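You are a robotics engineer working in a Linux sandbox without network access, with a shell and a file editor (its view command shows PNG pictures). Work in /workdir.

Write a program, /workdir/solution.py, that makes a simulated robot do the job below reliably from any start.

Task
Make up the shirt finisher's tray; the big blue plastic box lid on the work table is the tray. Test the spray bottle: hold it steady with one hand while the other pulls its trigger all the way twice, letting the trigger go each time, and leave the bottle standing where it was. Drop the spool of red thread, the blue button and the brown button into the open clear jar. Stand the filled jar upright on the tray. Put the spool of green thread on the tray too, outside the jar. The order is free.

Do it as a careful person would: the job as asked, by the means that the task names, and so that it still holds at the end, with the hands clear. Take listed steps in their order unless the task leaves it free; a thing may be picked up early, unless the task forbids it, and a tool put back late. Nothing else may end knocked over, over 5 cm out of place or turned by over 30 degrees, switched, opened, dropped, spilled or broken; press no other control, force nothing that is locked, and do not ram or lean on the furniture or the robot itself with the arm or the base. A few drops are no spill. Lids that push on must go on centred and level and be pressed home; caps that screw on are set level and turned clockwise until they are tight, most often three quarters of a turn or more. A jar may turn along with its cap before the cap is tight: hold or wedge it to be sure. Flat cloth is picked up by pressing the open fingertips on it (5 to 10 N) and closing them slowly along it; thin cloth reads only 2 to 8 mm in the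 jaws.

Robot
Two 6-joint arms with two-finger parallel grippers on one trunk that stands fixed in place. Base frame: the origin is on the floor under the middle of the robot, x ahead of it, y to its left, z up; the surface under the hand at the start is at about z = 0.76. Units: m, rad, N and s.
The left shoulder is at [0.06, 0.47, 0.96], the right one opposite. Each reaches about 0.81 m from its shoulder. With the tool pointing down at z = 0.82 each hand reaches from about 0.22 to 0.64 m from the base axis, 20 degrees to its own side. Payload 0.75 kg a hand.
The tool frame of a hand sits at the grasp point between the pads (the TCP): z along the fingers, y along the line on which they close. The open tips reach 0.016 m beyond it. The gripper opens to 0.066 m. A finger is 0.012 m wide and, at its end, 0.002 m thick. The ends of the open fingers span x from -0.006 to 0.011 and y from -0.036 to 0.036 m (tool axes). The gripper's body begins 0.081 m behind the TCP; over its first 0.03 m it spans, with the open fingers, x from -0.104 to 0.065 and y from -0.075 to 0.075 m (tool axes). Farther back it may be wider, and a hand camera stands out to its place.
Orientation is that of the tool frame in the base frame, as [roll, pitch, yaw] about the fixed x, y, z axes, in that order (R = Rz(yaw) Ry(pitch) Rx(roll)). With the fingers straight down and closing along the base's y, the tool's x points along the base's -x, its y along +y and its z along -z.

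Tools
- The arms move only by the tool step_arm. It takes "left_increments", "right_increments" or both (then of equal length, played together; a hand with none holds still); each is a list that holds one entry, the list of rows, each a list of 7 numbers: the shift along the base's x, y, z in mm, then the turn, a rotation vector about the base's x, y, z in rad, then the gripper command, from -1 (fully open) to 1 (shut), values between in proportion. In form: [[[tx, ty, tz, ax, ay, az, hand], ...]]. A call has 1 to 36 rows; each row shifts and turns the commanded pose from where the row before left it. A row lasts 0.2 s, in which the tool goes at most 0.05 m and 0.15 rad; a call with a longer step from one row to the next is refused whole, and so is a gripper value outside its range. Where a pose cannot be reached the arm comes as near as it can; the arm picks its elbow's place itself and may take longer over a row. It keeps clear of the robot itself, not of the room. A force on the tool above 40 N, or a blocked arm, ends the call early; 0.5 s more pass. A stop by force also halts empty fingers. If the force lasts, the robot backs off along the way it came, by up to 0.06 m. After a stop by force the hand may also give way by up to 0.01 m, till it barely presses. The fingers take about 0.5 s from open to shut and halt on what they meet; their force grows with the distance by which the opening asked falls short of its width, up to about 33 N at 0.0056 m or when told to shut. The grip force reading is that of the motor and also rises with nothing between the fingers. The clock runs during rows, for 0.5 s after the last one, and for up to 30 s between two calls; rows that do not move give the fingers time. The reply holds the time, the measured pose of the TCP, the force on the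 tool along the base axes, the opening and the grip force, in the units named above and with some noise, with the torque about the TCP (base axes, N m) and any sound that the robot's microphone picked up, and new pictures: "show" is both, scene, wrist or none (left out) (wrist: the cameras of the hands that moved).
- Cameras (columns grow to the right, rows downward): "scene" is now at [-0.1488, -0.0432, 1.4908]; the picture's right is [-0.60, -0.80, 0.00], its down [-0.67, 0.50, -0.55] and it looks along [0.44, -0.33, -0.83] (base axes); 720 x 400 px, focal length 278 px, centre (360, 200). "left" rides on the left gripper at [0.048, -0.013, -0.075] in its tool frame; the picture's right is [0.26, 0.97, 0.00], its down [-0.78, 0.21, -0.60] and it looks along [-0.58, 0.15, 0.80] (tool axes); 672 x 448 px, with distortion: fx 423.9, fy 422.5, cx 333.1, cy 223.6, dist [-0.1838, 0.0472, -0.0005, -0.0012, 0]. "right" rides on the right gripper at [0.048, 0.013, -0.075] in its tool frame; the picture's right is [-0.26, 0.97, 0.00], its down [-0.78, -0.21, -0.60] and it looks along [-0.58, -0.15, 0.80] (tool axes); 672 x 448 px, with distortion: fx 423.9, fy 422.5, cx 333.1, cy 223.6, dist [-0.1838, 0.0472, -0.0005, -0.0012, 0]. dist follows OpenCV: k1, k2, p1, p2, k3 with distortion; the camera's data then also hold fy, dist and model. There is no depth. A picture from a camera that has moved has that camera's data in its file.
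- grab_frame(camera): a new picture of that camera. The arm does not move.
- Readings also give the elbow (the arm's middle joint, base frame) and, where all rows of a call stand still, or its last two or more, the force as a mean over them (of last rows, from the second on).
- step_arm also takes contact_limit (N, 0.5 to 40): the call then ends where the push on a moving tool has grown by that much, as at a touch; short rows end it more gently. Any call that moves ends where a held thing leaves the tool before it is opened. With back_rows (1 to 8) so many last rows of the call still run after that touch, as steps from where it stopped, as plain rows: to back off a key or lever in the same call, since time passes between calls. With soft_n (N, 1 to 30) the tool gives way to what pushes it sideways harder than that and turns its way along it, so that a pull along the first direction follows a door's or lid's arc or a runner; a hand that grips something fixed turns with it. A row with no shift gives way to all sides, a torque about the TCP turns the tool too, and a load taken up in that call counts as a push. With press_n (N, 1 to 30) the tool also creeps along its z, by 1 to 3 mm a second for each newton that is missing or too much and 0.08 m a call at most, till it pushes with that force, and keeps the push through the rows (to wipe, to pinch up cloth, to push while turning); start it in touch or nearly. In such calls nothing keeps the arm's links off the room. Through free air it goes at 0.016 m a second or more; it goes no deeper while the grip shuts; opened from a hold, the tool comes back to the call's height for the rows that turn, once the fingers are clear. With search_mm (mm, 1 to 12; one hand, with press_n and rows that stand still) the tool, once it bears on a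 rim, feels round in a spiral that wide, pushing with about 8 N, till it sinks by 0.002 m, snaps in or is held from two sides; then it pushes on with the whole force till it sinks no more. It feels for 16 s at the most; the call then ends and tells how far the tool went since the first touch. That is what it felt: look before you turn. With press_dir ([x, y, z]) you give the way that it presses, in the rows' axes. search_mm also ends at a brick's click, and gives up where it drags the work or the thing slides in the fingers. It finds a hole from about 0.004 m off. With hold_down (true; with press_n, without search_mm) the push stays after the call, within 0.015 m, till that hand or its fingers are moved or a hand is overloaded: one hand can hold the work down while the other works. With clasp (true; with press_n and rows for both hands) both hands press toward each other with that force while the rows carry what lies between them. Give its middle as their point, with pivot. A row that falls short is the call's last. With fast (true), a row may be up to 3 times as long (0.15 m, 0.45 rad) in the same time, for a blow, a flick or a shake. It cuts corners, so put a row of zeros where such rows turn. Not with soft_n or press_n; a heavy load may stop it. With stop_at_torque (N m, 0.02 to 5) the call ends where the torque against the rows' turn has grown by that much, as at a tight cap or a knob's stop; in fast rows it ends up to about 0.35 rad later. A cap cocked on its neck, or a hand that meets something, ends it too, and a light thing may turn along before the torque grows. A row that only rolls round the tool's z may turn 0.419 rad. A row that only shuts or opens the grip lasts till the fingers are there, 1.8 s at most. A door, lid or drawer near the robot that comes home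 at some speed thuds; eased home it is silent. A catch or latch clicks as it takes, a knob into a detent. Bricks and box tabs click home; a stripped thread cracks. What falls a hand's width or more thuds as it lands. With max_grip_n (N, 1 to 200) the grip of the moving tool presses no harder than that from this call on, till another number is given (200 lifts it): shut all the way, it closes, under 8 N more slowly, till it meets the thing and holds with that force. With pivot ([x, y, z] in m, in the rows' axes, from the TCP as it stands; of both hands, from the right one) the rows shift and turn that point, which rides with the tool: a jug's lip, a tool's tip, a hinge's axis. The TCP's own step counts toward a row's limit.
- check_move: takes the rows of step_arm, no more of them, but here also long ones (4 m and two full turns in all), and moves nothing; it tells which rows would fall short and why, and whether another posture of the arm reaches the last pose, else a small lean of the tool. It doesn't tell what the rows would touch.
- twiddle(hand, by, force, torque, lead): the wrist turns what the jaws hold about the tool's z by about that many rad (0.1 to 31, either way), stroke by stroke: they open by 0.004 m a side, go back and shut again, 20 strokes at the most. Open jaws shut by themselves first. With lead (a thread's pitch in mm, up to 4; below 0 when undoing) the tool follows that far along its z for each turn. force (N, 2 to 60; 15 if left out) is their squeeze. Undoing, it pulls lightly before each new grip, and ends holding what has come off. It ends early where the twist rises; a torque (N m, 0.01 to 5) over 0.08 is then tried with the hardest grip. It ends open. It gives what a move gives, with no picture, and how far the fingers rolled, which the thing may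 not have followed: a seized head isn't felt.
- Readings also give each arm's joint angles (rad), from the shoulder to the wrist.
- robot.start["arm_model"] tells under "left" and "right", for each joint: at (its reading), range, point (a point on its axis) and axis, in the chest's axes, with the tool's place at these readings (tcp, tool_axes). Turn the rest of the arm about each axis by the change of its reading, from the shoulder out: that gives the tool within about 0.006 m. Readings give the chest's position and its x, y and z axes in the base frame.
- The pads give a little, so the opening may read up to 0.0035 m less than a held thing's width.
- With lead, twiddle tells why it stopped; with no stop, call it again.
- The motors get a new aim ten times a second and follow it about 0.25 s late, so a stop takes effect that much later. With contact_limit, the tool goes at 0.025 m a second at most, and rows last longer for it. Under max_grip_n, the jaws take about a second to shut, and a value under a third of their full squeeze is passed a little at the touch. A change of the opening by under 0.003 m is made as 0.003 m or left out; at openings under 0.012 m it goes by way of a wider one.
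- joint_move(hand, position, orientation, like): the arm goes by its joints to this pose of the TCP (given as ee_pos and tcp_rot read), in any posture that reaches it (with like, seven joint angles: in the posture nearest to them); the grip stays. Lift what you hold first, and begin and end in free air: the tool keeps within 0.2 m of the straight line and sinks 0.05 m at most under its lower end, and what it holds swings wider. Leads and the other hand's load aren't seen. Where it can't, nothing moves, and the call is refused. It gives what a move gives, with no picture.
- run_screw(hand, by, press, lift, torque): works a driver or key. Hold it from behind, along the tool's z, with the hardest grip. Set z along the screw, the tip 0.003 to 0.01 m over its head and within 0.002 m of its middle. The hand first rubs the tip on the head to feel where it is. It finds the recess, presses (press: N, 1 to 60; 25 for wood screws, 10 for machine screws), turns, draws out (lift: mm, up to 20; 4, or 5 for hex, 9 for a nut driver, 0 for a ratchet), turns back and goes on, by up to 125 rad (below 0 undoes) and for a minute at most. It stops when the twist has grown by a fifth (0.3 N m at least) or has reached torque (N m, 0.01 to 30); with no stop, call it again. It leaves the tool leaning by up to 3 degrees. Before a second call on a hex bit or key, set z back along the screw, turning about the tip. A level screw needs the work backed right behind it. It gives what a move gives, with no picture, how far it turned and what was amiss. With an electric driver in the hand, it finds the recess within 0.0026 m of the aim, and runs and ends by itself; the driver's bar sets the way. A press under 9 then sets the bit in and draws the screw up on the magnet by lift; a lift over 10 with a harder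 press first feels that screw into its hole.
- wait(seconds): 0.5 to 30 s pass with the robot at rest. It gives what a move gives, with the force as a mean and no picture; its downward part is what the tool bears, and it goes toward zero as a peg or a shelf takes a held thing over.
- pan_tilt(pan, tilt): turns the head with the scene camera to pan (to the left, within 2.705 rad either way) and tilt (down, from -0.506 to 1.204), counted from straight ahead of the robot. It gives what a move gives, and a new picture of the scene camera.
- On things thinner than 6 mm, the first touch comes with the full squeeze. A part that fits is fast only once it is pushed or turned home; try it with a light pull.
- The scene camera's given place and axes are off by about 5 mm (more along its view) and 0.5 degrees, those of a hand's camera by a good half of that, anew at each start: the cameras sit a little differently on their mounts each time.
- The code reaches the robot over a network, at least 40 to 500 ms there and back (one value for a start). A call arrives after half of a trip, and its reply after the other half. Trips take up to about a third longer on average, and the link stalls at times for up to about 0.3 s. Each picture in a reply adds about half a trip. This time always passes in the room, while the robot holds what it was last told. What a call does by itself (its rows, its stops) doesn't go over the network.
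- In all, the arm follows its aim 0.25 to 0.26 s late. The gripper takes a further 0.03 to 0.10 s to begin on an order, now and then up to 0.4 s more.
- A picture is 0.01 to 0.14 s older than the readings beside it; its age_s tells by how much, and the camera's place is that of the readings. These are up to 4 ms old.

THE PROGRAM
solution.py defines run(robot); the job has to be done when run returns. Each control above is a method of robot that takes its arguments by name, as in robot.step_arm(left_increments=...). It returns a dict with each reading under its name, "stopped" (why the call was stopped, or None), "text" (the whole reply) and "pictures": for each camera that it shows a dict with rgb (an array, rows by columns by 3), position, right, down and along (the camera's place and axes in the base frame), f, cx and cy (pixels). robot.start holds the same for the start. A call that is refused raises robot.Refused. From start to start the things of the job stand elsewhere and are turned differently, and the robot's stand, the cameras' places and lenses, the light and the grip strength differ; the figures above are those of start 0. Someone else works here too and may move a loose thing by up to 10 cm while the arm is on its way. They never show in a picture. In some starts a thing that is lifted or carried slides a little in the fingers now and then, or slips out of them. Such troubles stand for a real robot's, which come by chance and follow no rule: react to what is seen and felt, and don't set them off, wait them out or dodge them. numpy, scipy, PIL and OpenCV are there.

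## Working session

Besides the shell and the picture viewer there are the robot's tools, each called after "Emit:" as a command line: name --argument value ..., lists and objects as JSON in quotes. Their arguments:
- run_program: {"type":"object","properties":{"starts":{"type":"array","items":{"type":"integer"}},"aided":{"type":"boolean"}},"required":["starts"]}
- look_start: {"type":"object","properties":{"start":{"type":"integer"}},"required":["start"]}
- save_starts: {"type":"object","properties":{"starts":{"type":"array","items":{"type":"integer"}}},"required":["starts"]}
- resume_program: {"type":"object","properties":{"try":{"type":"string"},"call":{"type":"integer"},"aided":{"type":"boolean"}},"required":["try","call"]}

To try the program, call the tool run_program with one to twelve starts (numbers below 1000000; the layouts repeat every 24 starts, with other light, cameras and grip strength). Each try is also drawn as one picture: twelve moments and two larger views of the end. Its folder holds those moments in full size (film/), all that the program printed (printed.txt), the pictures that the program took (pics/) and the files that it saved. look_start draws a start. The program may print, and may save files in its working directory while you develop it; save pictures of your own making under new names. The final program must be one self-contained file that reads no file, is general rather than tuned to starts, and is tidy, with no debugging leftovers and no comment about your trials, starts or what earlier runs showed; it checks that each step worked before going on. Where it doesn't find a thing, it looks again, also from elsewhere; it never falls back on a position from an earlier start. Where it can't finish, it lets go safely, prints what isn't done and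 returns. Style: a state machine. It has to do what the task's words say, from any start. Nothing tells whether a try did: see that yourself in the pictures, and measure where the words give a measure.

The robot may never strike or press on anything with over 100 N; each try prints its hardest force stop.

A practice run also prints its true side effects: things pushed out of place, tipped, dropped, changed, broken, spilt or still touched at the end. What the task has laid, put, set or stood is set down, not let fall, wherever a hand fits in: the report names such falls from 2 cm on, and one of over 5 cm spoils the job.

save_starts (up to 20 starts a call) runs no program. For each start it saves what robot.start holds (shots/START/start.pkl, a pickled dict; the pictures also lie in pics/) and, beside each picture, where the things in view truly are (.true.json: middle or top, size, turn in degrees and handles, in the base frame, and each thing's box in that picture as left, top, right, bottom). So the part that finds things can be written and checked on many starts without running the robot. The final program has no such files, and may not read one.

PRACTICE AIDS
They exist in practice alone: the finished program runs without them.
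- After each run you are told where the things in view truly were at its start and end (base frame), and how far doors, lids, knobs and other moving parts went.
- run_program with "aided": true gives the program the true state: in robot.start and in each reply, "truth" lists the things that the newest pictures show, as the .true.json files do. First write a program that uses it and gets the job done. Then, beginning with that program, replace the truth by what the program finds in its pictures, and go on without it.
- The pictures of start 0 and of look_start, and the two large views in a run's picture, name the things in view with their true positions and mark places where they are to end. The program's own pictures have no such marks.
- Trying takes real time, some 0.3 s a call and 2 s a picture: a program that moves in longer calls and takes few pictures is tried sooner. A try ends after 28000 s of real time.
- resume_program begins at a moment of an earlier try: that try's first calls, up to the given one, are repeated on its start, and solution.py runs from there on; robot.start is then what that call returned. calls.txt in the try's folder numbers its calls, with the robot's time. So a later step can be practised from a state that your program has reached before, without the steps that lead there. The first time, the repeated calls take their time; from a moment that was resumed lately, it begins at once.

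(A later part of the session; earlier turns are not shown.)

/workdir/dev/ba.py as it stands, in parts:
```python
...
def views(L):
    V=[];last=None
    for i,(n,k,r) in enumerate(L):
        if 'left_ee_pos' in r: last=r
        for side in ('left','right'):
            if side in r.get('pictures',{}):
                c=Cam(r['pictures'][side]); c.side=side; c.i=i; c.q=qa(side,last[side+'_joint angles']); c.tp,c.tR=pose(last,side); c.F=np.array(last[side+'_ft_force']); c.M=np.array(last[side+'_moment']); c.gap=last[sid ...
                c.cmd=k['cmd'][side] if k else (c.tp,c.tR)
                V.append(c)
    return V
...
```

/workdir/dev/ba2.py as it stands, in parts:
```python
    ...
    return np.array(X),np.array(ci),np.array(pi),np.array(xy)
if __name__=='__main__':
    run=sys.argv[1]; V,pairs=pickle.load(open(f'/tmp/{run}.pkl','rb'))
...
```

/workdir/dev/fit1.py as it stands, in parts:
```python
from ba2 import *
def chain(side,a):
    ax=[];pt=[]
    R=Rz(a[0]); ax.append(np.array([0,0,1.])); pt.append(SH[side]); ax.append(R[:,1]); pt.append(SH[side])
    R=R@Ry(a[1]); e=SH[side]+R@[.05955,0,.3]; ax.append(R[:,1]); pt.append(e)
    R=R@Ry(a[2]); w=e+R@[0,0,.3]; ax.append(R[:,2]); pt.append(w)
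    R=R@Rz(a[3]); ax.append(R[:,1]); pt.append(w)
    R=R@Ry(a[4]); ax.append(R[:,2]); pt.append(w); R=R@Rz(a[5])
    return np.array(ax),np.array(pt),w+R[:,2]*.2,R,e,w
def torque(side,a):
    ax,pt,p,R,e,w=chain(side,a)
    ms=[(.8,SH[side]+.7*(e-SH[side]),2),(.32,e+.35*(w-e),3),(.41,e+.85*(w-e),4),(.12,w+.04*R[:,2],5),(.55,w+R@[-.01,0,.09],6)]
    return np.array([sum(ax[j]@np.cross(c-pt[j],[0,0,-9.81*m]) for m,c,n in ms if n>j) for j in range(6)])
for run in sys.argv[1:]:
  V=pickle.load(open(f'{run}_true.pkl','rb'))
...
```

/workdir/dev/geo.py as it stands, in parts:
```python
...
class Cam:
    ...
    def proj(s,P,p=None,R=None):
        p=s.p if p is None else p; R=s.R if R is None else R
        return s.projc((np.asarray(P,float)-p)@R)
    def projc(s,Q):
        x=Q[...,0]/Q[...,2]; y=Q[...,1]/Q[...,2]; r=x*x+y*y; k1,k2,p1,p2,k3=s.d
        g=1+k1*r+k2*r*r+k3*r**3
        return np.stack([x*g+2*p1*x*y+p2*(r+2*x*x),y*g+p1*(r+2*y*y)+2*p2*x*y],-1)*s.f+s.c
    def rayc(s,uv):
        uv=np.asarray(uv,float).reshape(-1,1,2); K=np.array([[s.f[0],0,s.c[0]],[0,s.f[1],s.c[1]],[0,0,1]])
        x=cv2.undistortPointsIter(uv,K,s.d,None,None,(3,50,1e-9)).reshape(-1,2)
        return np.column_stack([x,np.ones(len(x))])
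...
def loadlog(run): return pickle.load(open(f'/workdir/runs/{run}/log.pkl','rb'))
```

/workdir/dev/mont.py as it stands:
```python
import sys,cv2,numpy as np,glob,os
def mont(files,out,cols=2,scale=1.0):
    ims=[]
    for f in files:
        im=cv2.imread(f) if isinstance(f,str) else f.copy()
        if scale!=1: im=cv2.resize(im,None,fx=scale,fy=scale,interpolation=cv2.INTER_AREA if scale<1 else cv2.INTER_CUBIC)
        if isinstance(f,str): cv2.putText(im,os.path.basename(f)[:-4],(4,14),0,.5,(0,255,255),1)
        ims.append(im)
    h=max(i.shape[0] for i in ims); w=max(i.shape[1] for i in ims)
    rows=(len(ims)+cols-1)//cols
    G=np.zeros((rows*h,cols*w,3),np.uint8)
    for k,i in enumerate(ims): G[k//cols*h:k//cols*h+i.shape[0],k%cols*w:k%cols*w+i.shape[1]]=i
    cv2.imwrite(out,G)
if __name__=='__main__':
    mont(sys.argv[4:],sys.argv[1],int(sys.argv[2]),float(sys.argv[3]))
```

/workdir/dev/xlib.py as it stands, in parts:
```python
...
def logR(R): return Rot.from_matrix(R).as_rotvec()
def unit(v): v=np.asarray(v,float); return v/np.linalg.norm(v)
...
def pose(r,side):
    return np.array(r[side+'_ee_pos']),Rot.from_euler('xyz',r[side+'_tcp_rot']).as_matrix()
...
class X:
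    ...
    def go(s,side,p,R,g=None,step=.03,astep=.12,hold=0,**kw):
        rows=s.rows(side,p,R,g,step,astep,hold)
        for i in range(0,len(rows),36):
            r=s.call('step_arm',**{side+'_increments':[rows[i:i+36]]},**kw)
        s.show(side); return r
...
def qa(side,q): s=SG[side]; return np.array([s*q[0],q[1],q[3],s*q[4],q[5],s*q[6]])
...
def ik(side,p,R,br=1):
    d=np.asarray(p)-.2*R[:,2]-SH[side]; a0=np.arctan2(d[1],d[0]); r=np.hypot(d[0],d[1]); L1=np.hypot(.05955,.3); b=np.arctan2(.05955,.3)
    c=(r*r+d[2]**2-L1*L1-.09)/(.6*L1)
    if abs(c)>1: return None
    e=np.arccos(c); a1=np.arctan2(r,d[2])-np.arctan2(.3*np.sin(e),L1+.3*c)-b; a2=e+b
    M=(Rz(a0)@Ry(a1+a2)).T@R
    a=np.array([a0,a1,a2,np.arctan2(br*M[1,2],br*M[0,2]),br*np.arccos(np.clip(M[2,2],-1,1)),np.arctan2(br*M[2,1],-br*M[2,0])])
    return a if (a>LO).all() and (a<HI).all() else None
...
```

```bash
cd /workdir/dev && cat > t2.py <<'E'
from ba2 import *
V=pickle.load(open('005_start0_true.pkl','rb'))
for side in ('right','left'):
    g=np.median(np.array([c.rgb for c in V if c.side==side]),axis=0)
    im=np.clip(g*3.2,0,255).astype(np.uint8)
    im=cv2.resize(im,None,fx=2,fy=2,interpolation=cv2.INTER_CUBIC)
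    for x in range(0,672,50): cv2.line(im,(2*x,0),(2*x,8),(255,0,0)); cv2.putText(im,str(x),(2*x,20),0,.4,(255,0,0))
    for y in range(0,448,50): cv2.line(im,(0,2*y),(8,2*y),(255,0,0)); cv2.putText(im,str(y),(10,2*y),0,.4,(255,0,0))
    cv2.imwrite(f'f_{side}.png',im[...,::-1])
for s in range(24):
    d=pickle.load(open(f'../shots/{s}/start.pkl','rb'))
    o=[]
    for side in ('right','left'):
        c=Cam(d['pictures'][side]); p,R=pose(d,side); o+=[(R.T@(c.p-p)*1000).round(1),np.degrees(logR(R.T@c.R)).round(1),c.f,c.c,c.d[:2]]
    print(*o)
E
python3 t2.py | head -8
```

```text
[ 48.1  13.5 -74.4] [-25.6 -33.4 100.9] [423.9 422.5] [333.1 223.6] [-0.1838  0.0472] [ 47.8 -13.  -76.1] [-31.1 -24.   72.5] [423.9 422.5] [333.1 223.6] [-0.1838  0.0472]
[ 48.3  13.5 -74.1] [-25.6 -33.4 100.8] [423.9 422.5] [333.1 223.6] [-0.1838  0.0472] [ 47.6 -12.9 -76.1] [-31.1 -24.   72.4] [423.9 422.5] [333.1 223.6] [-0.1838  0.0472]
[ 48.2  13.3 -74.4] [-25.7 -33.4 100.8] [423.9 422.5] [333.1 223.6] [-0.1838  0.0472] [ 47.8 -13.2 -76.1] [-31.2 -23.9  72.5] [423.9 422.5] [333.1 223.6] [-0.1838  0.0472]
[ 48.3  13.3 -73.8] [-25.8 -33.4 100.8] [423.9 422.5] [333.1 223.6] [-0.1838  0.0472] [ 47.8 -12.9 -76.1] [-31.2 -24.   72.5] [423.9 422.5] [333.1 223.6] [-0.1838  0.0472]
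[ 48.6  13.3 -73.9] [-25.8 -33.4 100.8] [423.9 422.5] [333.1 223.6] [-0.1838  0.0472] [ 47.7 -12.8 -76.2] [-31.2 -24.   72.5] [423.9 422.5] [333.1 223.6] [-0.1838  0.0472]
[ 48.2  13.4 -73.9] [-25.6 -33.3 100.9] [423.9 422.5] [333.1 223.6] [-0.1838  0.0472] [ 48.  -13.2 -76.1] [-31.  -23.9  72.5] [423.9 422.5] [333.1 223.6] [-0.1838  0.0472]
[ 48.4  13.3 -73.9] [-25.7 -33.3 100.8] [423.9 422.5] [333.1 223.6] [-0.1838  0.0472] [ 48.  -13.3 -76.1] [-31.2 -23.9  72.5] [423.9 422.5] [333.1 223.6] [-0.1838  0.0472]
[ 48.5  13.4 -74.2] [-25.7 -33.3 100.7] [423.9 422.5] [333.1 223.6] [-0.1838  0.0472] [ 47.6 -12.9 -76.2] [-31.1 -24.   72.3] [423.9 422.5] [333.1 223.6] [-0.1838  0.0472]
```

View /workdir/dev/f_right.png

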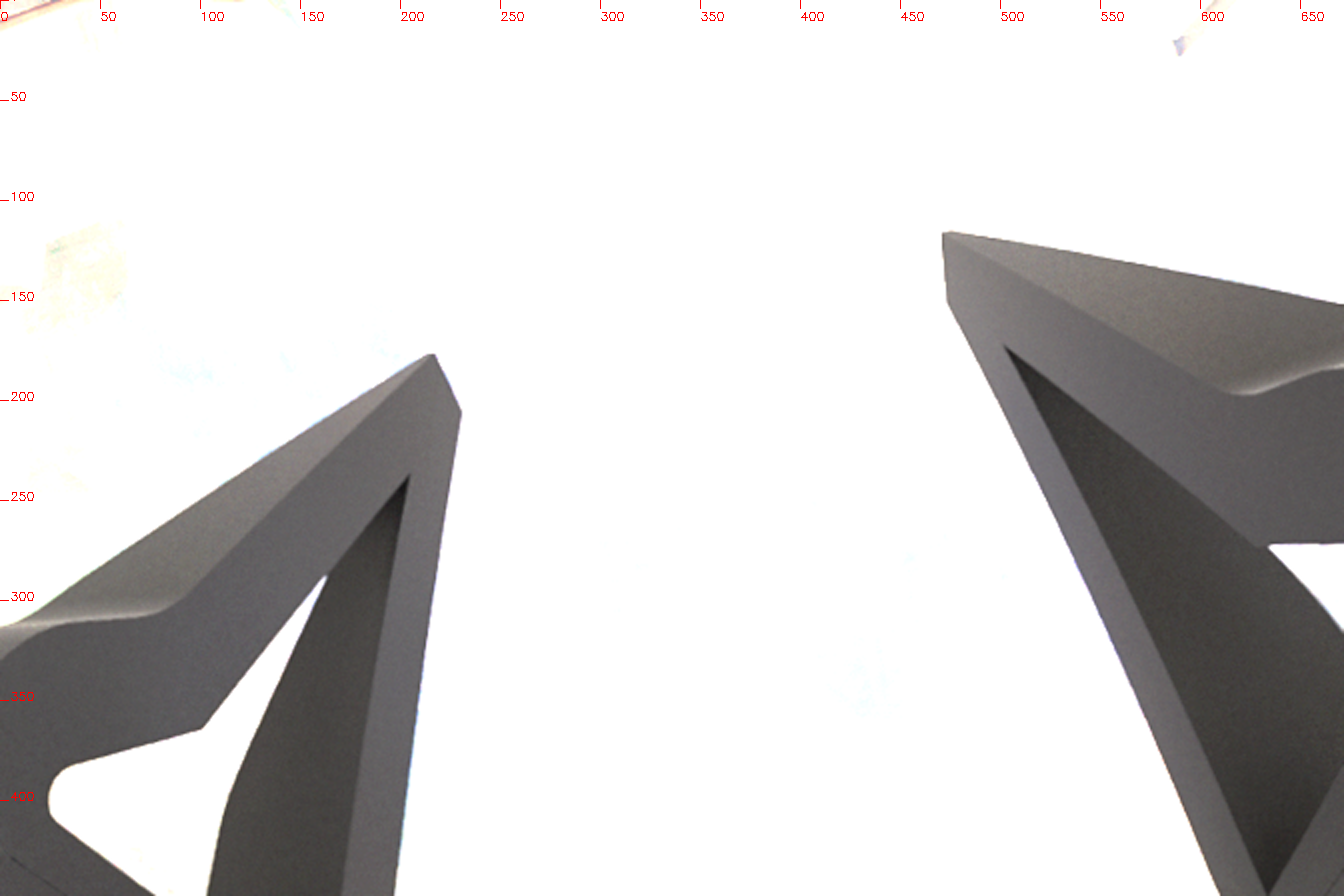

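```bash
cd /workdir/dev && cat > t3.py <<'E'
from ba2 import *
V=pickle.load(open('005_start0_true.pkl','rb'))
c=[c for c in V if c.side=='right'][3]
p=c.tR.T@(c.p-c.tp)+np.array([5.4,-2.1,-5.9])/1000; R=c.tR.T@c.R
for y,pts in ((-.0335,[(217,176.5),(230.5,206),(197,447),(204.5,237),(100,364),(85,303),(172,447),(24,398)]),(.0335,[(474,116),(471,117),(473.5,150),(609,447),(501.5,172),(628,272),(618,197),(633,443)])):
    for uv in pts:
        d=R@c.rayc(uv)[0]; print(uv,((p+d*(y-p[1])/d[1])*1000).round(1))
# crops of the bottle head
import os
from mont import mont
W=pickle.load(open('005_start1_true.pkl','rb'))
ims=[]
for nm,VV,B in (('0',V,[.41,-.11,.97]),('1',W,[.41,-.06,.97])):
  for k,c in enumerate(VV):
    Q=(np.array(B)-c.p2)@c.R2; uv=c.projc(Q)
    if Q[2]>.1 and 230<uv[0]<480 and 40<uv[1]<400 and np.hypot(*Q[:2])<Q[2]:
        d=unit(np.array(B)-c.p2); x=unit(np.cross(d,[0,0,1])); y=np.cross(d,x)
        g=(np.arange(320)-160)*.0004; P=np.array(B)+g[None,:,None]*x+g[:,None,None]*y; u=c.proj(P,c.p2,c.R2).astype(np.float32)
        im=cv2.remap(c.rgb,u[...,0],u[...,1],cv2.INTER_CUBIC)[...,::-1].copy(); cv2.putText(im,f'{nm}:{k}',(4,14),0,.5,(0,255,255)); ims.append(im)
mont(ims[:20],'m.png',5)
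E
python3 t3.py
```

```text
(217, 176.5) [  6.6 -33.5  17.5]
(230.5, 206) [ -3.1 -33.5  17.1]
(197, 447) [-15.6 -33.5 -46. ]
(204.5, 237) [  2.4 -33.5  -3.6]
(100, 364) [ 14.2 -33.5 -47.5]
(85, 303) [ 21.6 -33.5 -42.2]
(172, 447) [ -7.9 -33.5 -49.6]
(24, 398) [ 22.6 -33.5 -58.3]
(474, 116) [10.  33.5 10.6]
(471, 117) [ 8.4 33.5 13.7]
(473.5, 150) [-1.  33.5 14.3]
(609, 447) [ -7.6  33.5 -58.7]
(501.5, 172) [ 5.8 33.5 -8.5]
(628, 272) [ 19.5  33.5 -52. ]
(618, 197) [ 26.2  33.5 -47.9]
(633, 443) [  0.3  33.5 -61.7]
```

View /workdir/dev/m.png

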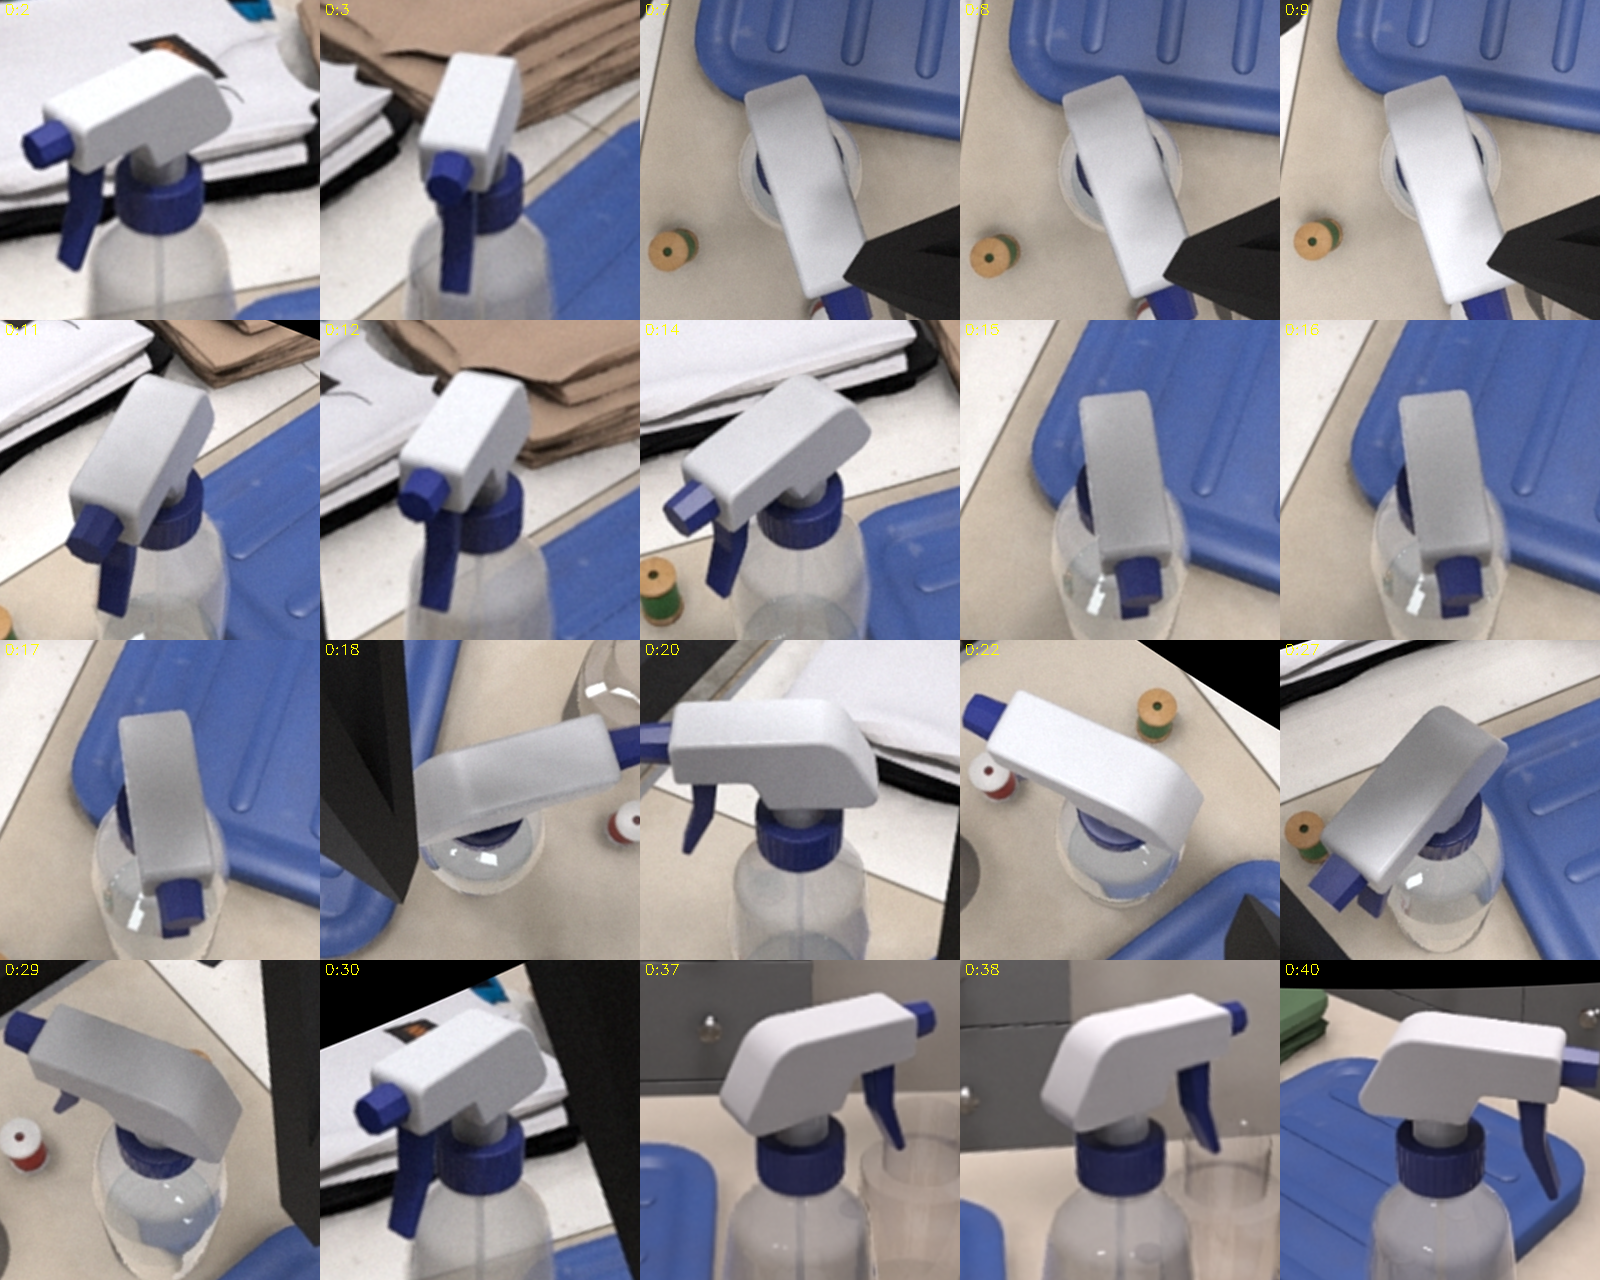

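```bash
cd /workdir/dev && cat > rect.py <<'E'
from ba2 import *
from mont import mont
def rect(c,O,ex,ey,xr,yr,s=.0002,grid=.01,gain=1):
    xs=np.arange(xr[0],xr[1],s); ys=np.arange(yr[1],yr[0],-s)
    P=np.array(O)+xs[None,:,None]*np.array(ex)+ys[:,None,None]*np.array(ey); u=c.proj(P,c.p2,c.R2).astype(np.float32)
    im=cv2.remap(c.rgb,u[...,0],u[...,1],cv2.INTER_CUBIC)[...,::-1]; im=np.clip(im*float(gain),0,255).astype(np.uint8).copy(); o=im.copy()
    for x in np.arange(np.ceil(xr[0]/grid),xr[1]/grid)*grid:
        k=int(round((x-xr[0])/s)); cv2.line(o,(k,0),(k,len(ys)),(0,255,255)); cv2.putText(im,f'{x*1000:.0f}',(k,10),0,.35,(0,0,255))
    for y in np.arange(np.ceil(yr[0]/grid),yr[1]/grid)*grid:
        k=int(round((yr[1]-y)/s)); cv2.line(o,(0,k),(len(xs),k),(0,255,255)); cv2.putText(im,f'{y*1000:.0f}',(0,k),0,.35,(0,0,255))
    return cv2.addWeighted(im,.75,o,.25,0)
if __name__=='__main__':
    V=pickle.load(open('005_start0_true.pkl','rb')); n=np.array([-.883,-.469,0]); B=np.array([.41,-.11,.76])
    sc=[]
    for k,c in enumerate(V):
        Q=(B+[0,0,.2]-c.p2)@c.R2; uv=c.projc(Q); d=unit(B+[0,0,.2]-c.p2)
        if Q[2]>.1 and 200<uv[0]<480 and 40<uv[1]<400: sc.append((abs(d@np.cross(n,[0,0,1])),k))
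    sc.sort(reverse=True); print(sc[:6])
    mont([rect(V[k],B,n,[0,0,1],(-.05,.08),(.13,.265)) for s,k in sc[:4]],'m.png',2)
E
python3 rect.py
```

```text
[(np.float64(0.8774706482310524), 39), (np.float64(0.8672103804937978), 51), (np.float64(0.8622939654938974), 49), (np.float64(0.855250733804666), 50), (np.float64(0.8459919765704029), 45), (np.float64(0.822802913123891), 46)]
```

View /workdir/dev/m.png

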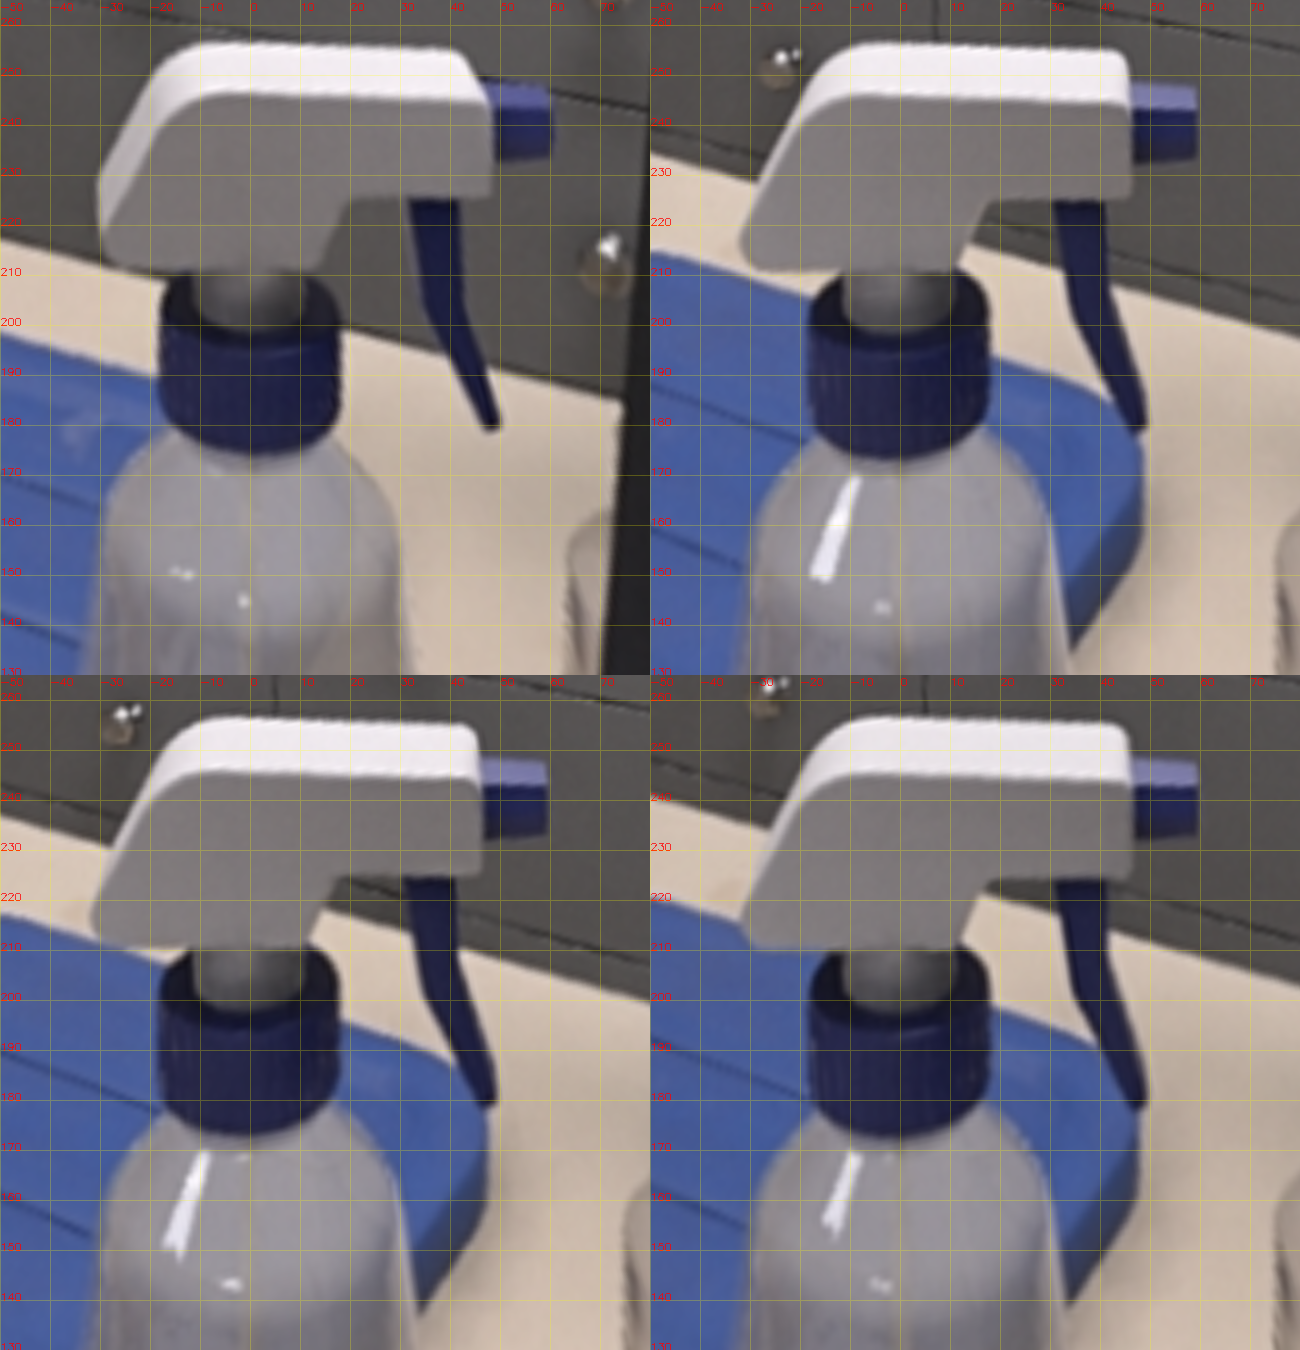

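```bash
cd /workdir/dev && cat > t4.py <<'E'
from rect import *
out=[]
for run,B in (('005_start0',[.337,-.226,.76]),('005_start1',[.391,-.243,.76])):
    V=pickle.load(open(run+'_true.pkl','rb')); B=np.array(B); sc=[]
    for k,c in enumerate(V):
        Q=(B+[0,0,.07]-c.p2)@c.R2; uv=c.projc(Q); d=unit(B+[0,0,.1]-c.p2)
        if Q[2]>.1 and 220<uv[0]<460 and 40<uv[1]<400: sc.append((abs(d[2]),k))
    sc.sort(); print(sc[:6])
    for s,k in sc[:3]:
        d=B-V[k].p2; ex=unit(np.cross(d,[0,0,1])); out.append(rect(V[k],B,ex,[0,0,1],(-.05,.05),(-.03,.16),s=.0003))
mont(out,'m.png',3)
V=pickle.load(open('005_start0_true.pkl','rb'))
mont([rect(V[k],[.6,-.19,.783],[0,-1,0],[1,0,0],(-.21,.21),(-.17,.17),s=.0006,grid=.02) for k in (5,13,29,28)],'m2.png',2)
E
python3 t4.py
```

```text
[(np.float64(0.516899983811187), 38), (np.float64(0.5719961723478564), 46), (np.float64(0.5752192301823262), 51), (np.float64(0.5805168263312239), 36), (np.float64(0.5811993001150065), 49), (np.float64(0.5886135686996834), 50)]
[(np.float64(0.5090802320573917), 38), (np.float64(0.5475770952640019), 51), (np.float64(0.5524973860421946), 49), (np.float64(0.55754644659977), 46), (np.float64(0.560400441168742), 50), (np.float64(0.5739426137197181), 37)]
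```

View /workdir/dev/m.png

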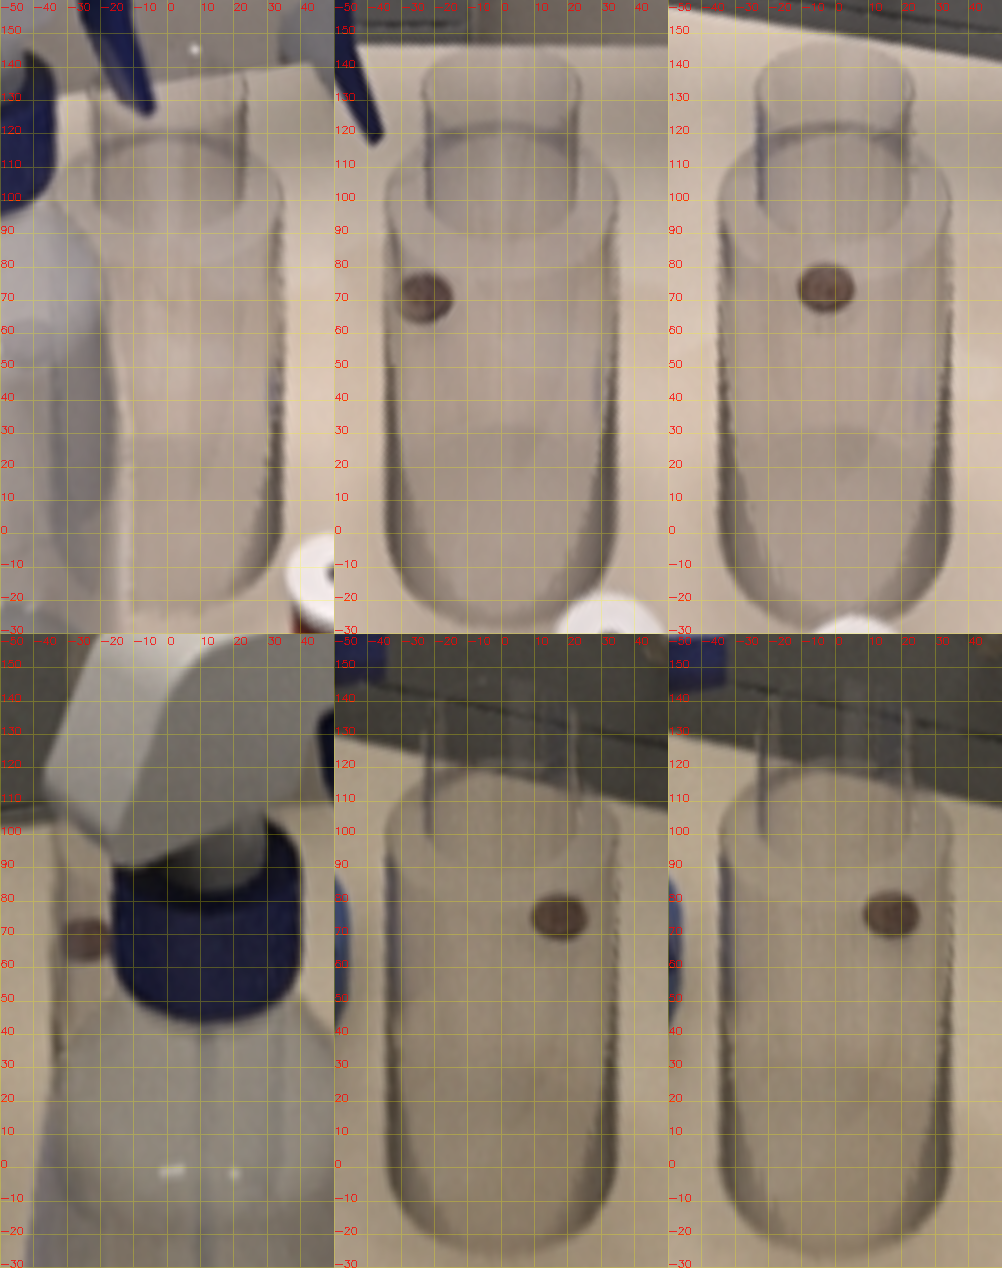

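View /workdir/dev/m2.png

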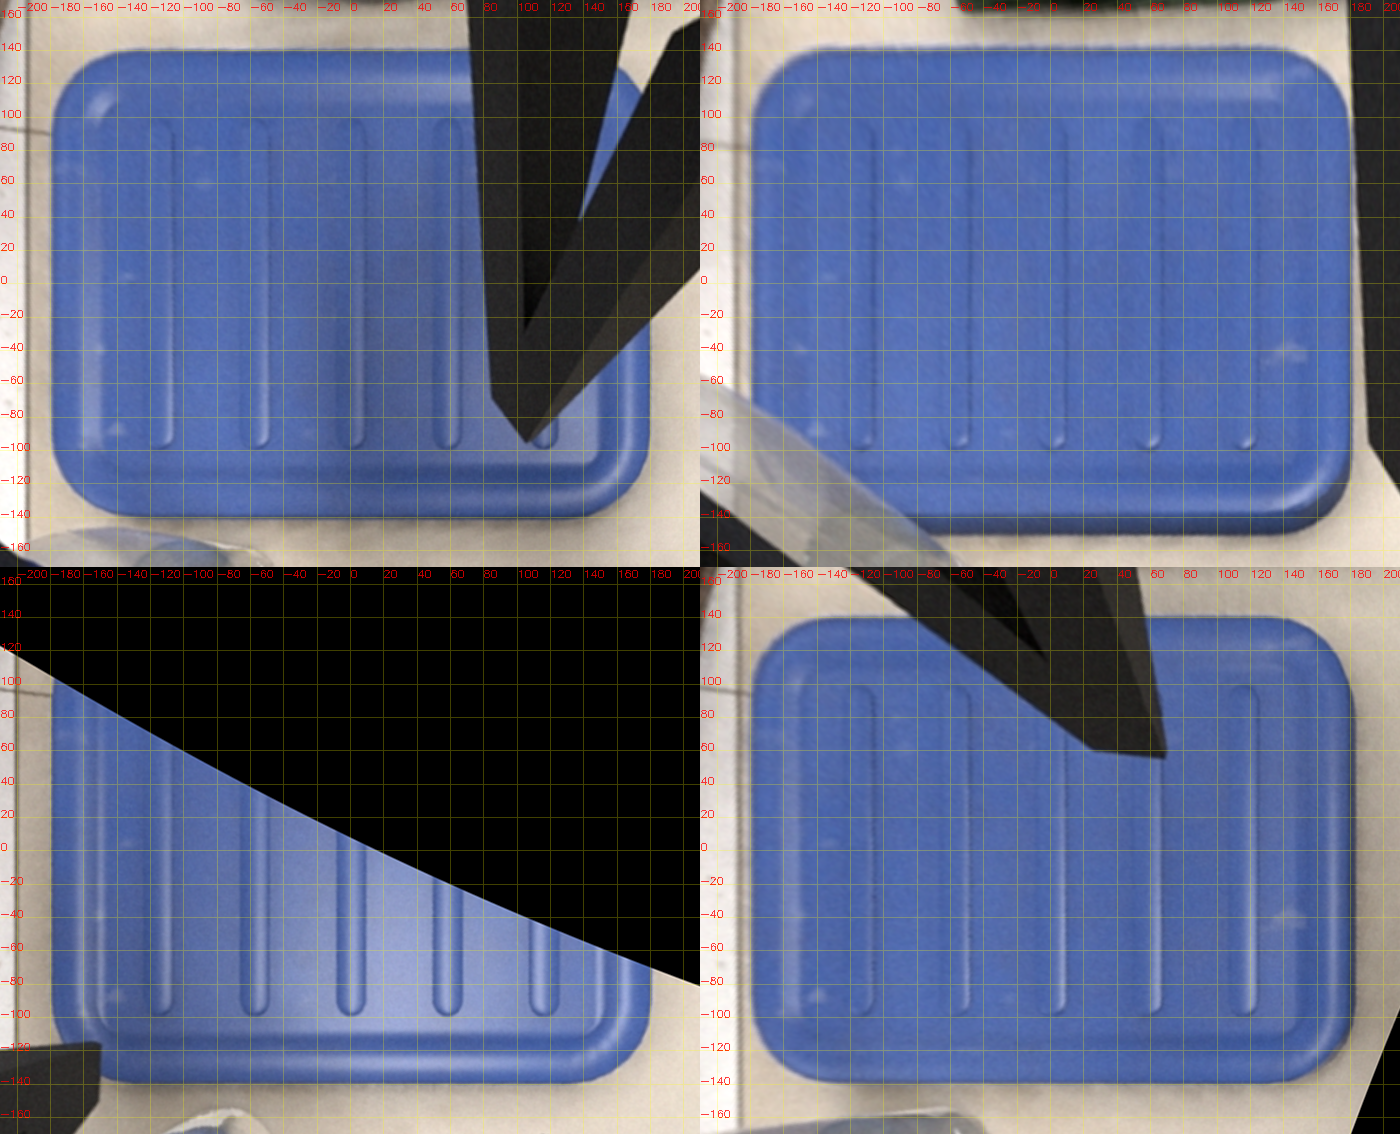

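```bash
cd /workdir/dev && cat > t5.py <<'E'
from geo import *
src=open('fit1.py').read(); exec(src[src.index('def chain'):src.index('for run in')])
for run in ('005_start0','005_start1'):
  L=loadlog(run)
  for side in ('right','left'):
    prev=qa(side,L[0][2][side+'_joint angles']); D=[]
    for n,k,r in L[1:]:
        if n=='step_arm' and side+'_increments' in k:
            a=qa(side,r[side+'_joint angles'])
            if np.abs(k[side+'_increments'][0][-1][:6]).max()<1e-6:
                c=ik(side,*k['cmd'][side]); ax,pt,p,R,e,w=chain(side,a)
                J=np.vstack([np.cross(ax,p-pt).T,ax.T]); W=np.r_[r.get(side+'_mean force',r[side+'_ft_force']),r[side+'_moment']]
                D.append(np.r_[c-a,a-prev,J.T@W,torque(side,a)]); prev=a
    D=np.array(D); print(run,side,len(D))
    for j in range(6):
        lag,mv,tau,g=D[:,j],D[:,6+j],D[:,12+j],D[:,18+j]
        k=np.polyfit(tau,lag,1); up=mv>.04; dn=mv<-.04
        print(' j',j,'lag+ %.4f sd %.4f  lag- %.4f sd %.4f'%(lag[up].mean(),lag[up].std(),lag[dn].mean(),lag[dn].std()),' tau+ %.2f sd %.2f tau- %.2f sd %.2f'%(tau[up].mean(),tau[up].std(),tau[dn].mean(),tau[dn].std()),'lag=k*tau+b',k.round(4),'res %.4f'%np.std(lag-np.polyval(k,tau)),' vs g+',np.polyfit(g[up],lag[up],1).round(4) if j else '','g-',np.polyfit(g[dn],lag[dn],1).round(4) if j else '')
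    if run=='005_start0' and side=='right':
        for d in D[:25]: print((d[:6]*1000).round(0),d[6:12].round(2),d[12:18].round(2),d[19:21].round(1))
E
python3 t5.py 2>/dev/null
```

```text
005_start0 right 45
 j 0 lag+ 0.0018 sd 0.0062  lag- -0.0011 sd 0.0059  tau+ -0.38 sd 0.70 tau- 0.54 sd 0.91 lag=k*tau+b [-0.0015  0.0003] res 0.0060  vs g+  g- 
 j 1 lag+ -0.0072 sd 0.0135  lag- -0.0248 sd 0.0105  tau+ 1.17 sd 0.87 tau- 0.57 sd 0.99 lag=k*tau+b [-0.0051 -0.0113] res 0.0140  vs g+ [-0.0042  0.0168] g- [-0.0058 -0.0049]
 j 2 lag+ 0.0147 sd 0.0108  lag- 0.0114 sd 0.0228  tau+ -3.41 sd 1.33 tau- 4.08 sd 1.17 lag=k*tau+b [-0.0003  0.0102] res 0.0159  vs g+ [ 0.0561 -0.1715] g- [-0.0967  0.3222]
 j 3 lag+ 0.0042 sd 0.0124  lag- -0.0052 sd 0.0079  tau+ -0.42 sd 0.34 tau- 0.31 sd 0.28 lag=k*tau+b [-0.0089  0.0002] res 0.0115  vs g+ [-0.038  -0.0011] g- [-0.0393 -0.0072]
 j 4 lag+ -0.0018 sd 0.0115  lag- -0.0150 sd 0.0152  tau+ 0.98 sd 2.37 tau- 0.03 sd 2.21 lag=k*tau+b [-0.0015 -0.0076] res 0.0138  vs g+ [-0.028  -0.0025] g- [-0.1001 -0.0101]
 j 5 lag+ -0.0054 sd 0.0108  lag- -0.0048 sd 0.0071  tau+ -0.01 sd 0.04 tau- 0.01 sd 0.03 lag=k*tau+b [-0.0728 -0.0049] res 0.0086  vs g+ [-0.689 -0.001] g- [-0.4641 -0.0017]
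[  2. -23.  -4.   0.  -2.   2.] [ 0.24 -0.04 -0.07  0.    0.13  0.24] [-0.31  2.18  1.57 -0.15 -0.83 -0.03] [3.4 3.3]
[ 10.  -1.   6. -17. -11.   7.] [-0.3   0.06 -0.06  0.09  0.   -1.59] [0.62 0.69 4.14 0.05 1.93 0.03] [3.8 3.3]
[ 10. -20.  20.  -9.  -1.   6.] [ 0.59 -0.29  0.17 -0.07  0.02  1.1 ] [-0.45 -0.1  -3.7  -0.26 -2.6  -0.03] [2.1 3.3]
[ -8. -12.  13.  17. -27.  -5.] [ 0.27  0.49 -0.54  0.06 -0.11  2.05] [-0.21  1.72  5.04 -0.44  3.62 -0.02] [4.9 3.2]
[ -1.  -2.   4.  -9.   4. -16.] [-0.79  0.41 -0.45  0.19  0.53 -2.26] [ 1.25  1.71  4.6  -0.2   3.18  0.12] [6.8 3. ]
[-12. -35.  27.  31. -30. -29.] [ 0.48 -0.67  1.04 -0.02 -1.12  2.26] [-1.08 -0.14 -4.37  0.08 -2.62  0.02] [3.7 3.6]
[-10.   4.  -6.  19.   3. -15.] [-0.26  0.66 -0.85  0.26  0.61 -0.95] [ 2.36  1.86  5.18 -0.56  4.05  0.03] [7.  3.3]
[ -4. -26.  -1.  20.   5. -12.] [ 0.05  0.   -0.04  0.1   0.1   0.1 ] [ 0.28  2.7   2.56 -0.92  0.87 -0.02] [7.  3.2]
[-11.   2.   8.  14.  -2. -15.] [-0.05  0.    0.02 -0.09 -0.09 -0.1 ] [-0.01 -2.42 -1.92  0.68 -0.3   0.01] [7.  3.3]
[ -7.   2.   3.  14. -11. -17.] [-0.06  0.03  0.04 -0.1  -0.09 -0.1 ] [ 0.64 -1.27  0.26  0.37  1.18  0.04] [7.2 3.4]
[ -4. -29.   3.  21.  -2. -11.] [ 0.06  0.   -0.03  0.09  0.09  0.09] [ 0.35  2.97  2.97 -0.86  1.08 -0.02] [7.2 3.3]
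[ -2. -17.   7.  -7.   4.  -6.] [-0.25 -0.59  0.78 -0.1   0.19 -1.24] [-0.86  0.49 -3.6   0.64 -2.87  0.03] [3.9 3.2]
[  3.   6. -10.  -9.  -3.  -4.] [ 0.34  0.26 -0.39 -0.25 -0.02 -0.07] [ 0.3   0.85  4.26 -0.21  2.99 -0.  ] [5.4 3.3]
[  4. -21.  14. -10.  -7.   0.] [ 0.02 -0.5   0.41 -0.22 -0.14  0.02] [-0.24 -0.06 -3.69 -0.25 -1.86 -0.03] [2.6 3.3]
[ -2. -12.  12.  -5.  -3.  -6.] [-0.36 -0.12  0.12  0.14  0.   -0.18] [ 0.12 -0.12 -3.31  0.22 -2.36  0.  ] [1.9 3.3]
[  3.  -4.  10. -13. -13.   0.] [ 0.41  0.6  -0.57 -0.41  0.11 -0.54] [-1.11  1.29  4.37  0.32  2.58  0.  ] [5.3 3.3]
[-3.  3. -1.  8.  1. -5.] [-0.    0.18 -0.37  0.7   0.22  1.6 ] [ 1.22  1.36  4.55 -0.4   3.27  0.05] [6.  3.1]
[ -2. -29.   4.   9.  -1.  -5.] [ 0.06  0.   -0.04  0.1   0.1   0.1 ] [-0.09  2.46  2.13 -0.75  0.23  0.05] [6. 3.]
[-4.  3.  9. -2. -6. -9.] [-0.06 -0.    0.03 -0.09 -0.1  -0.1 ] [-0.05 -1.98 -1.87  0.51 -0.29 -0.02] [6.  3.1]
[-3.  9. -1.  3. -2. -8.] [-0.06  0.02  0.04 -0.1  -0.1  -0.1 ] [ 0.29 -1.78 -0.95  0.43  0.42  0.  ] [6.2 3.2]
[  3. -23.  -6.   7.   6.  -4.] [ 0.05  0.   -0.03  0.1   0.09  0.1 ] [-0.16  2.51  2.17 -0.59  0.25  0.01] [6.2 3.1]
[ -7. -52.  41.  17. -34. -13.] [-0.01 -0.01  0.13 -0.02 -0.54  1.5 ] [-1.2  -1.02 -5.11  0.31 -4.07 -0.05] [6.4 3.4]
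[  1. -24.   2.   0.   6.  -5.] [ 0.11 -0.22  0.37 -0.33  0.37 -1.59] [-0.43  0.08 -4.35 -0.09 -3.44 -0.03] [5.1 3.2]
[ -0. -31.  48.  -9. -41.  -2.] [-0.29  0.4  -0.67 -0.24  0.11 -2.57] [-0.52  2.32  5.35  0.31  4.23 -0.03] [6.9 3.1]
[  1. -28.   3.   6.  -3.   0.] [ 0.24 -0.37  0.57  0.24 -0.13  2.56] [-0.51 -0.19 -4.57 -0.25 -2.92  0.  ] [5.2 3.3]
005_start0 left 33
 j 0 lag+ 0.0004 sd 0.0042  lag- -0.0019 sd 0.0052  tau+ -0.41 sd 0.30 tau- 0.47 sd 0.60 lag=k*tau+b [-0.003  -0.0001] res 0.0050  vs g+  g- 
 j 1 lag+ -0.0178 sd 0.0300  lag- -0.0247 sd 0.0052  tau+ 1.99 sd 1.66 tau- -0.42 sd 1.08 lag=k*tau+b [ 0.0005 -0.0229] res 0.0216  vs g+ [-0.0171  0.0945] g- [-0.0045 -0.0041]
 j 2 lag+ 0.0133 sd 0.0084  lag- 0.0386 sd 0.0524  tau+ -4.67 sd 1.06 tau- 4.03 sd 2.89 lag=k*tau+b [-0.0004  0.0204] res 0.0338  vs g+ [-0.0257  0.0987] g- [-0.2673  0.8698]
 j 3 lag+ 0.0070 sd 0.0118  lag- -0.0011 sd 0.0105  tau+ -0.04 sd 0.18 tau- 0.11 sd 0.15 lag=k*tau+b [-0.0186  0.0024] res 0.0116  vs g+ [-0.0044  0.0069] g- [ 0.1009 -0.0093]
 j 4 lag+ -0.0101 sd 0.0258  lag- -0.0074 sd 0.0082  tau+ 1.59 sd 2.88 tau- -1.65 sd 2.46 lag=k*tau+b [-0.0009 -0.0117] res 0.0218  vs g+ [ 0.1526 -0.0196] g- [ 0.0306 -0.0114]
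 j 5 lag+ 0.0008 sd 0.0074  lag- -0.0030 sd 0.0053  tau+ -0.04 sd 0.04 tau- 0.04 sd 0.03 lag=k*tau+b [-0.0457 -0.0011] res 0.0059  vs g+ [-0.9628  0.001 ] g- [-0.5006 -0.0045]
005_start1 right 45
 j 0 lag+ 0.0028 sd 0.0063  lag- 0.0014 sd 0.0056  tau+ -0.34 sd 0.87 tau- 0.48 sd 1.03 lag=k*tau+b [-0.0011  0.0019] res 0.0060  vs g+  g- 
 j 1 lag+ -0.0017 sd 0.0114  lag- -0.0218 sd 0.0100  tau+ 1.47 sd 1.20 tau- 0.34 sd 1.16 lag=k*tau+b [-0.0032 -0.0085] res 0.0138  vs g+ [-0.0016  0.0075] g- [-0.0058 -0.0022]
 j 2 lag+ 0.0097 sd 0.0063  lag- -0.0000 sd 0.0188  tau+ -4.36 sd 0.87 tau- 4.85 sd 1.25 lag=k*tau+b [-0.0011  0.0008] res 0.0142  vs g+ [ 0.0269 -0.08  ] g- [-0.035   0.1123]
 j 3 lag+ 0.0024 sd 0.0104  lag- -0.0083 sd 0.0073  tau+ -0.46 sd 0.41 tau- 0.35 sd 0.30 lag=k*tau+b [-0.0069 -0.002 ] res 0.0108  vs g+ [-0.0391 -0.0031] g- [-0.0292 -0.0098]
 j 4 lag+ 0.0029 sd 0.0120  lag- -0.0104 sd 0.0140  tau+ 1.27 sd 2.58 tau- -0.32 sd 2.53 lag=k*tau+b [-0.0008 -0.0042] res 0.0138  vs g+ [0.014  0.0033] g- [-0.0789 -0.0066]
 j 5 lag+ -0.0026 sd 0.0089  lag- -0.0026 sd 0.0064  tau+ -0.01 sd 0.03 tau- 0.02 sd 0.03 lag=k*tau+b [-0.057  -0.0021] res 0.0074  vs g+ [-0.5658  0.0013] g- [-0.4409  0.0006]
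005_start1 left 33
 j 0 lag+ 0.0020 sd 0.0049  lag- 0.0012 sd 0.0048  tau+ -0.36 sd 0.30 tau- 0.42 sd 0.50 lag=k*tau+b [-0.0011  0.002 ] res 0.0048  vs g+  g- 
 j 1 lag+ -0.0139 sd 0.0273  lag- -0.0250 sd 0.0058  tau+ 1.97 sd 1.53 tau- -0.52 sd 0.41 lag=k*tau+b [-0.0029 -0.0159] res 0.0208  vs g+ [-0.0171  0.0994] g- [-0.0052 -0.0011]
 j 2 lag+ 0.0076 sd 0.0052  lag- 0.0251 sd 0.0512  tau+ -3.94 sd 1.81 tau- 5.09 sd 0.76 lag=k*tau+b [0.0012 0.0136] res 0.0348  vs g+ [ 0.0152 -0.0429] g- [-0.2575  0.8313]
 j 3 lag+ 0.0057 sd 0.0107  lag- -0.0044 sd 0.0119  tau+ -0.07 sd 0.17 tau- 0.14 sd 0.16 lag=k*tau+b [-0.0315  0.0015] res 0.0110  vs g+ [-0.002   0.0057] g- [ 0.1308 -0.0148]
 j 4 lag+ -0.0105 sd 0.0289  lag- -0.0063 sd 0.0070  tau+ 2.09 sd 2.70 tau- -1.49 sd 2.27 lag=k*tau+b [-0.0027 -0.0088] res 0.0220  vs g+ [ 0.2376 -0.0245] g- [-0.0156 -0.0044]
 j 5 lag+ -0.0001 sd 0.0069  lag- -0.0018 sd 0.0051  tau+ -0.03 sd 0.03 tau- 0.02 sd 0.04 lag=k*tau+b [ 0.0036 -0.001 ] res 0.0059  vs g+ [-0.8286  0.0002] g- [-0.5906 -0.0034]
```

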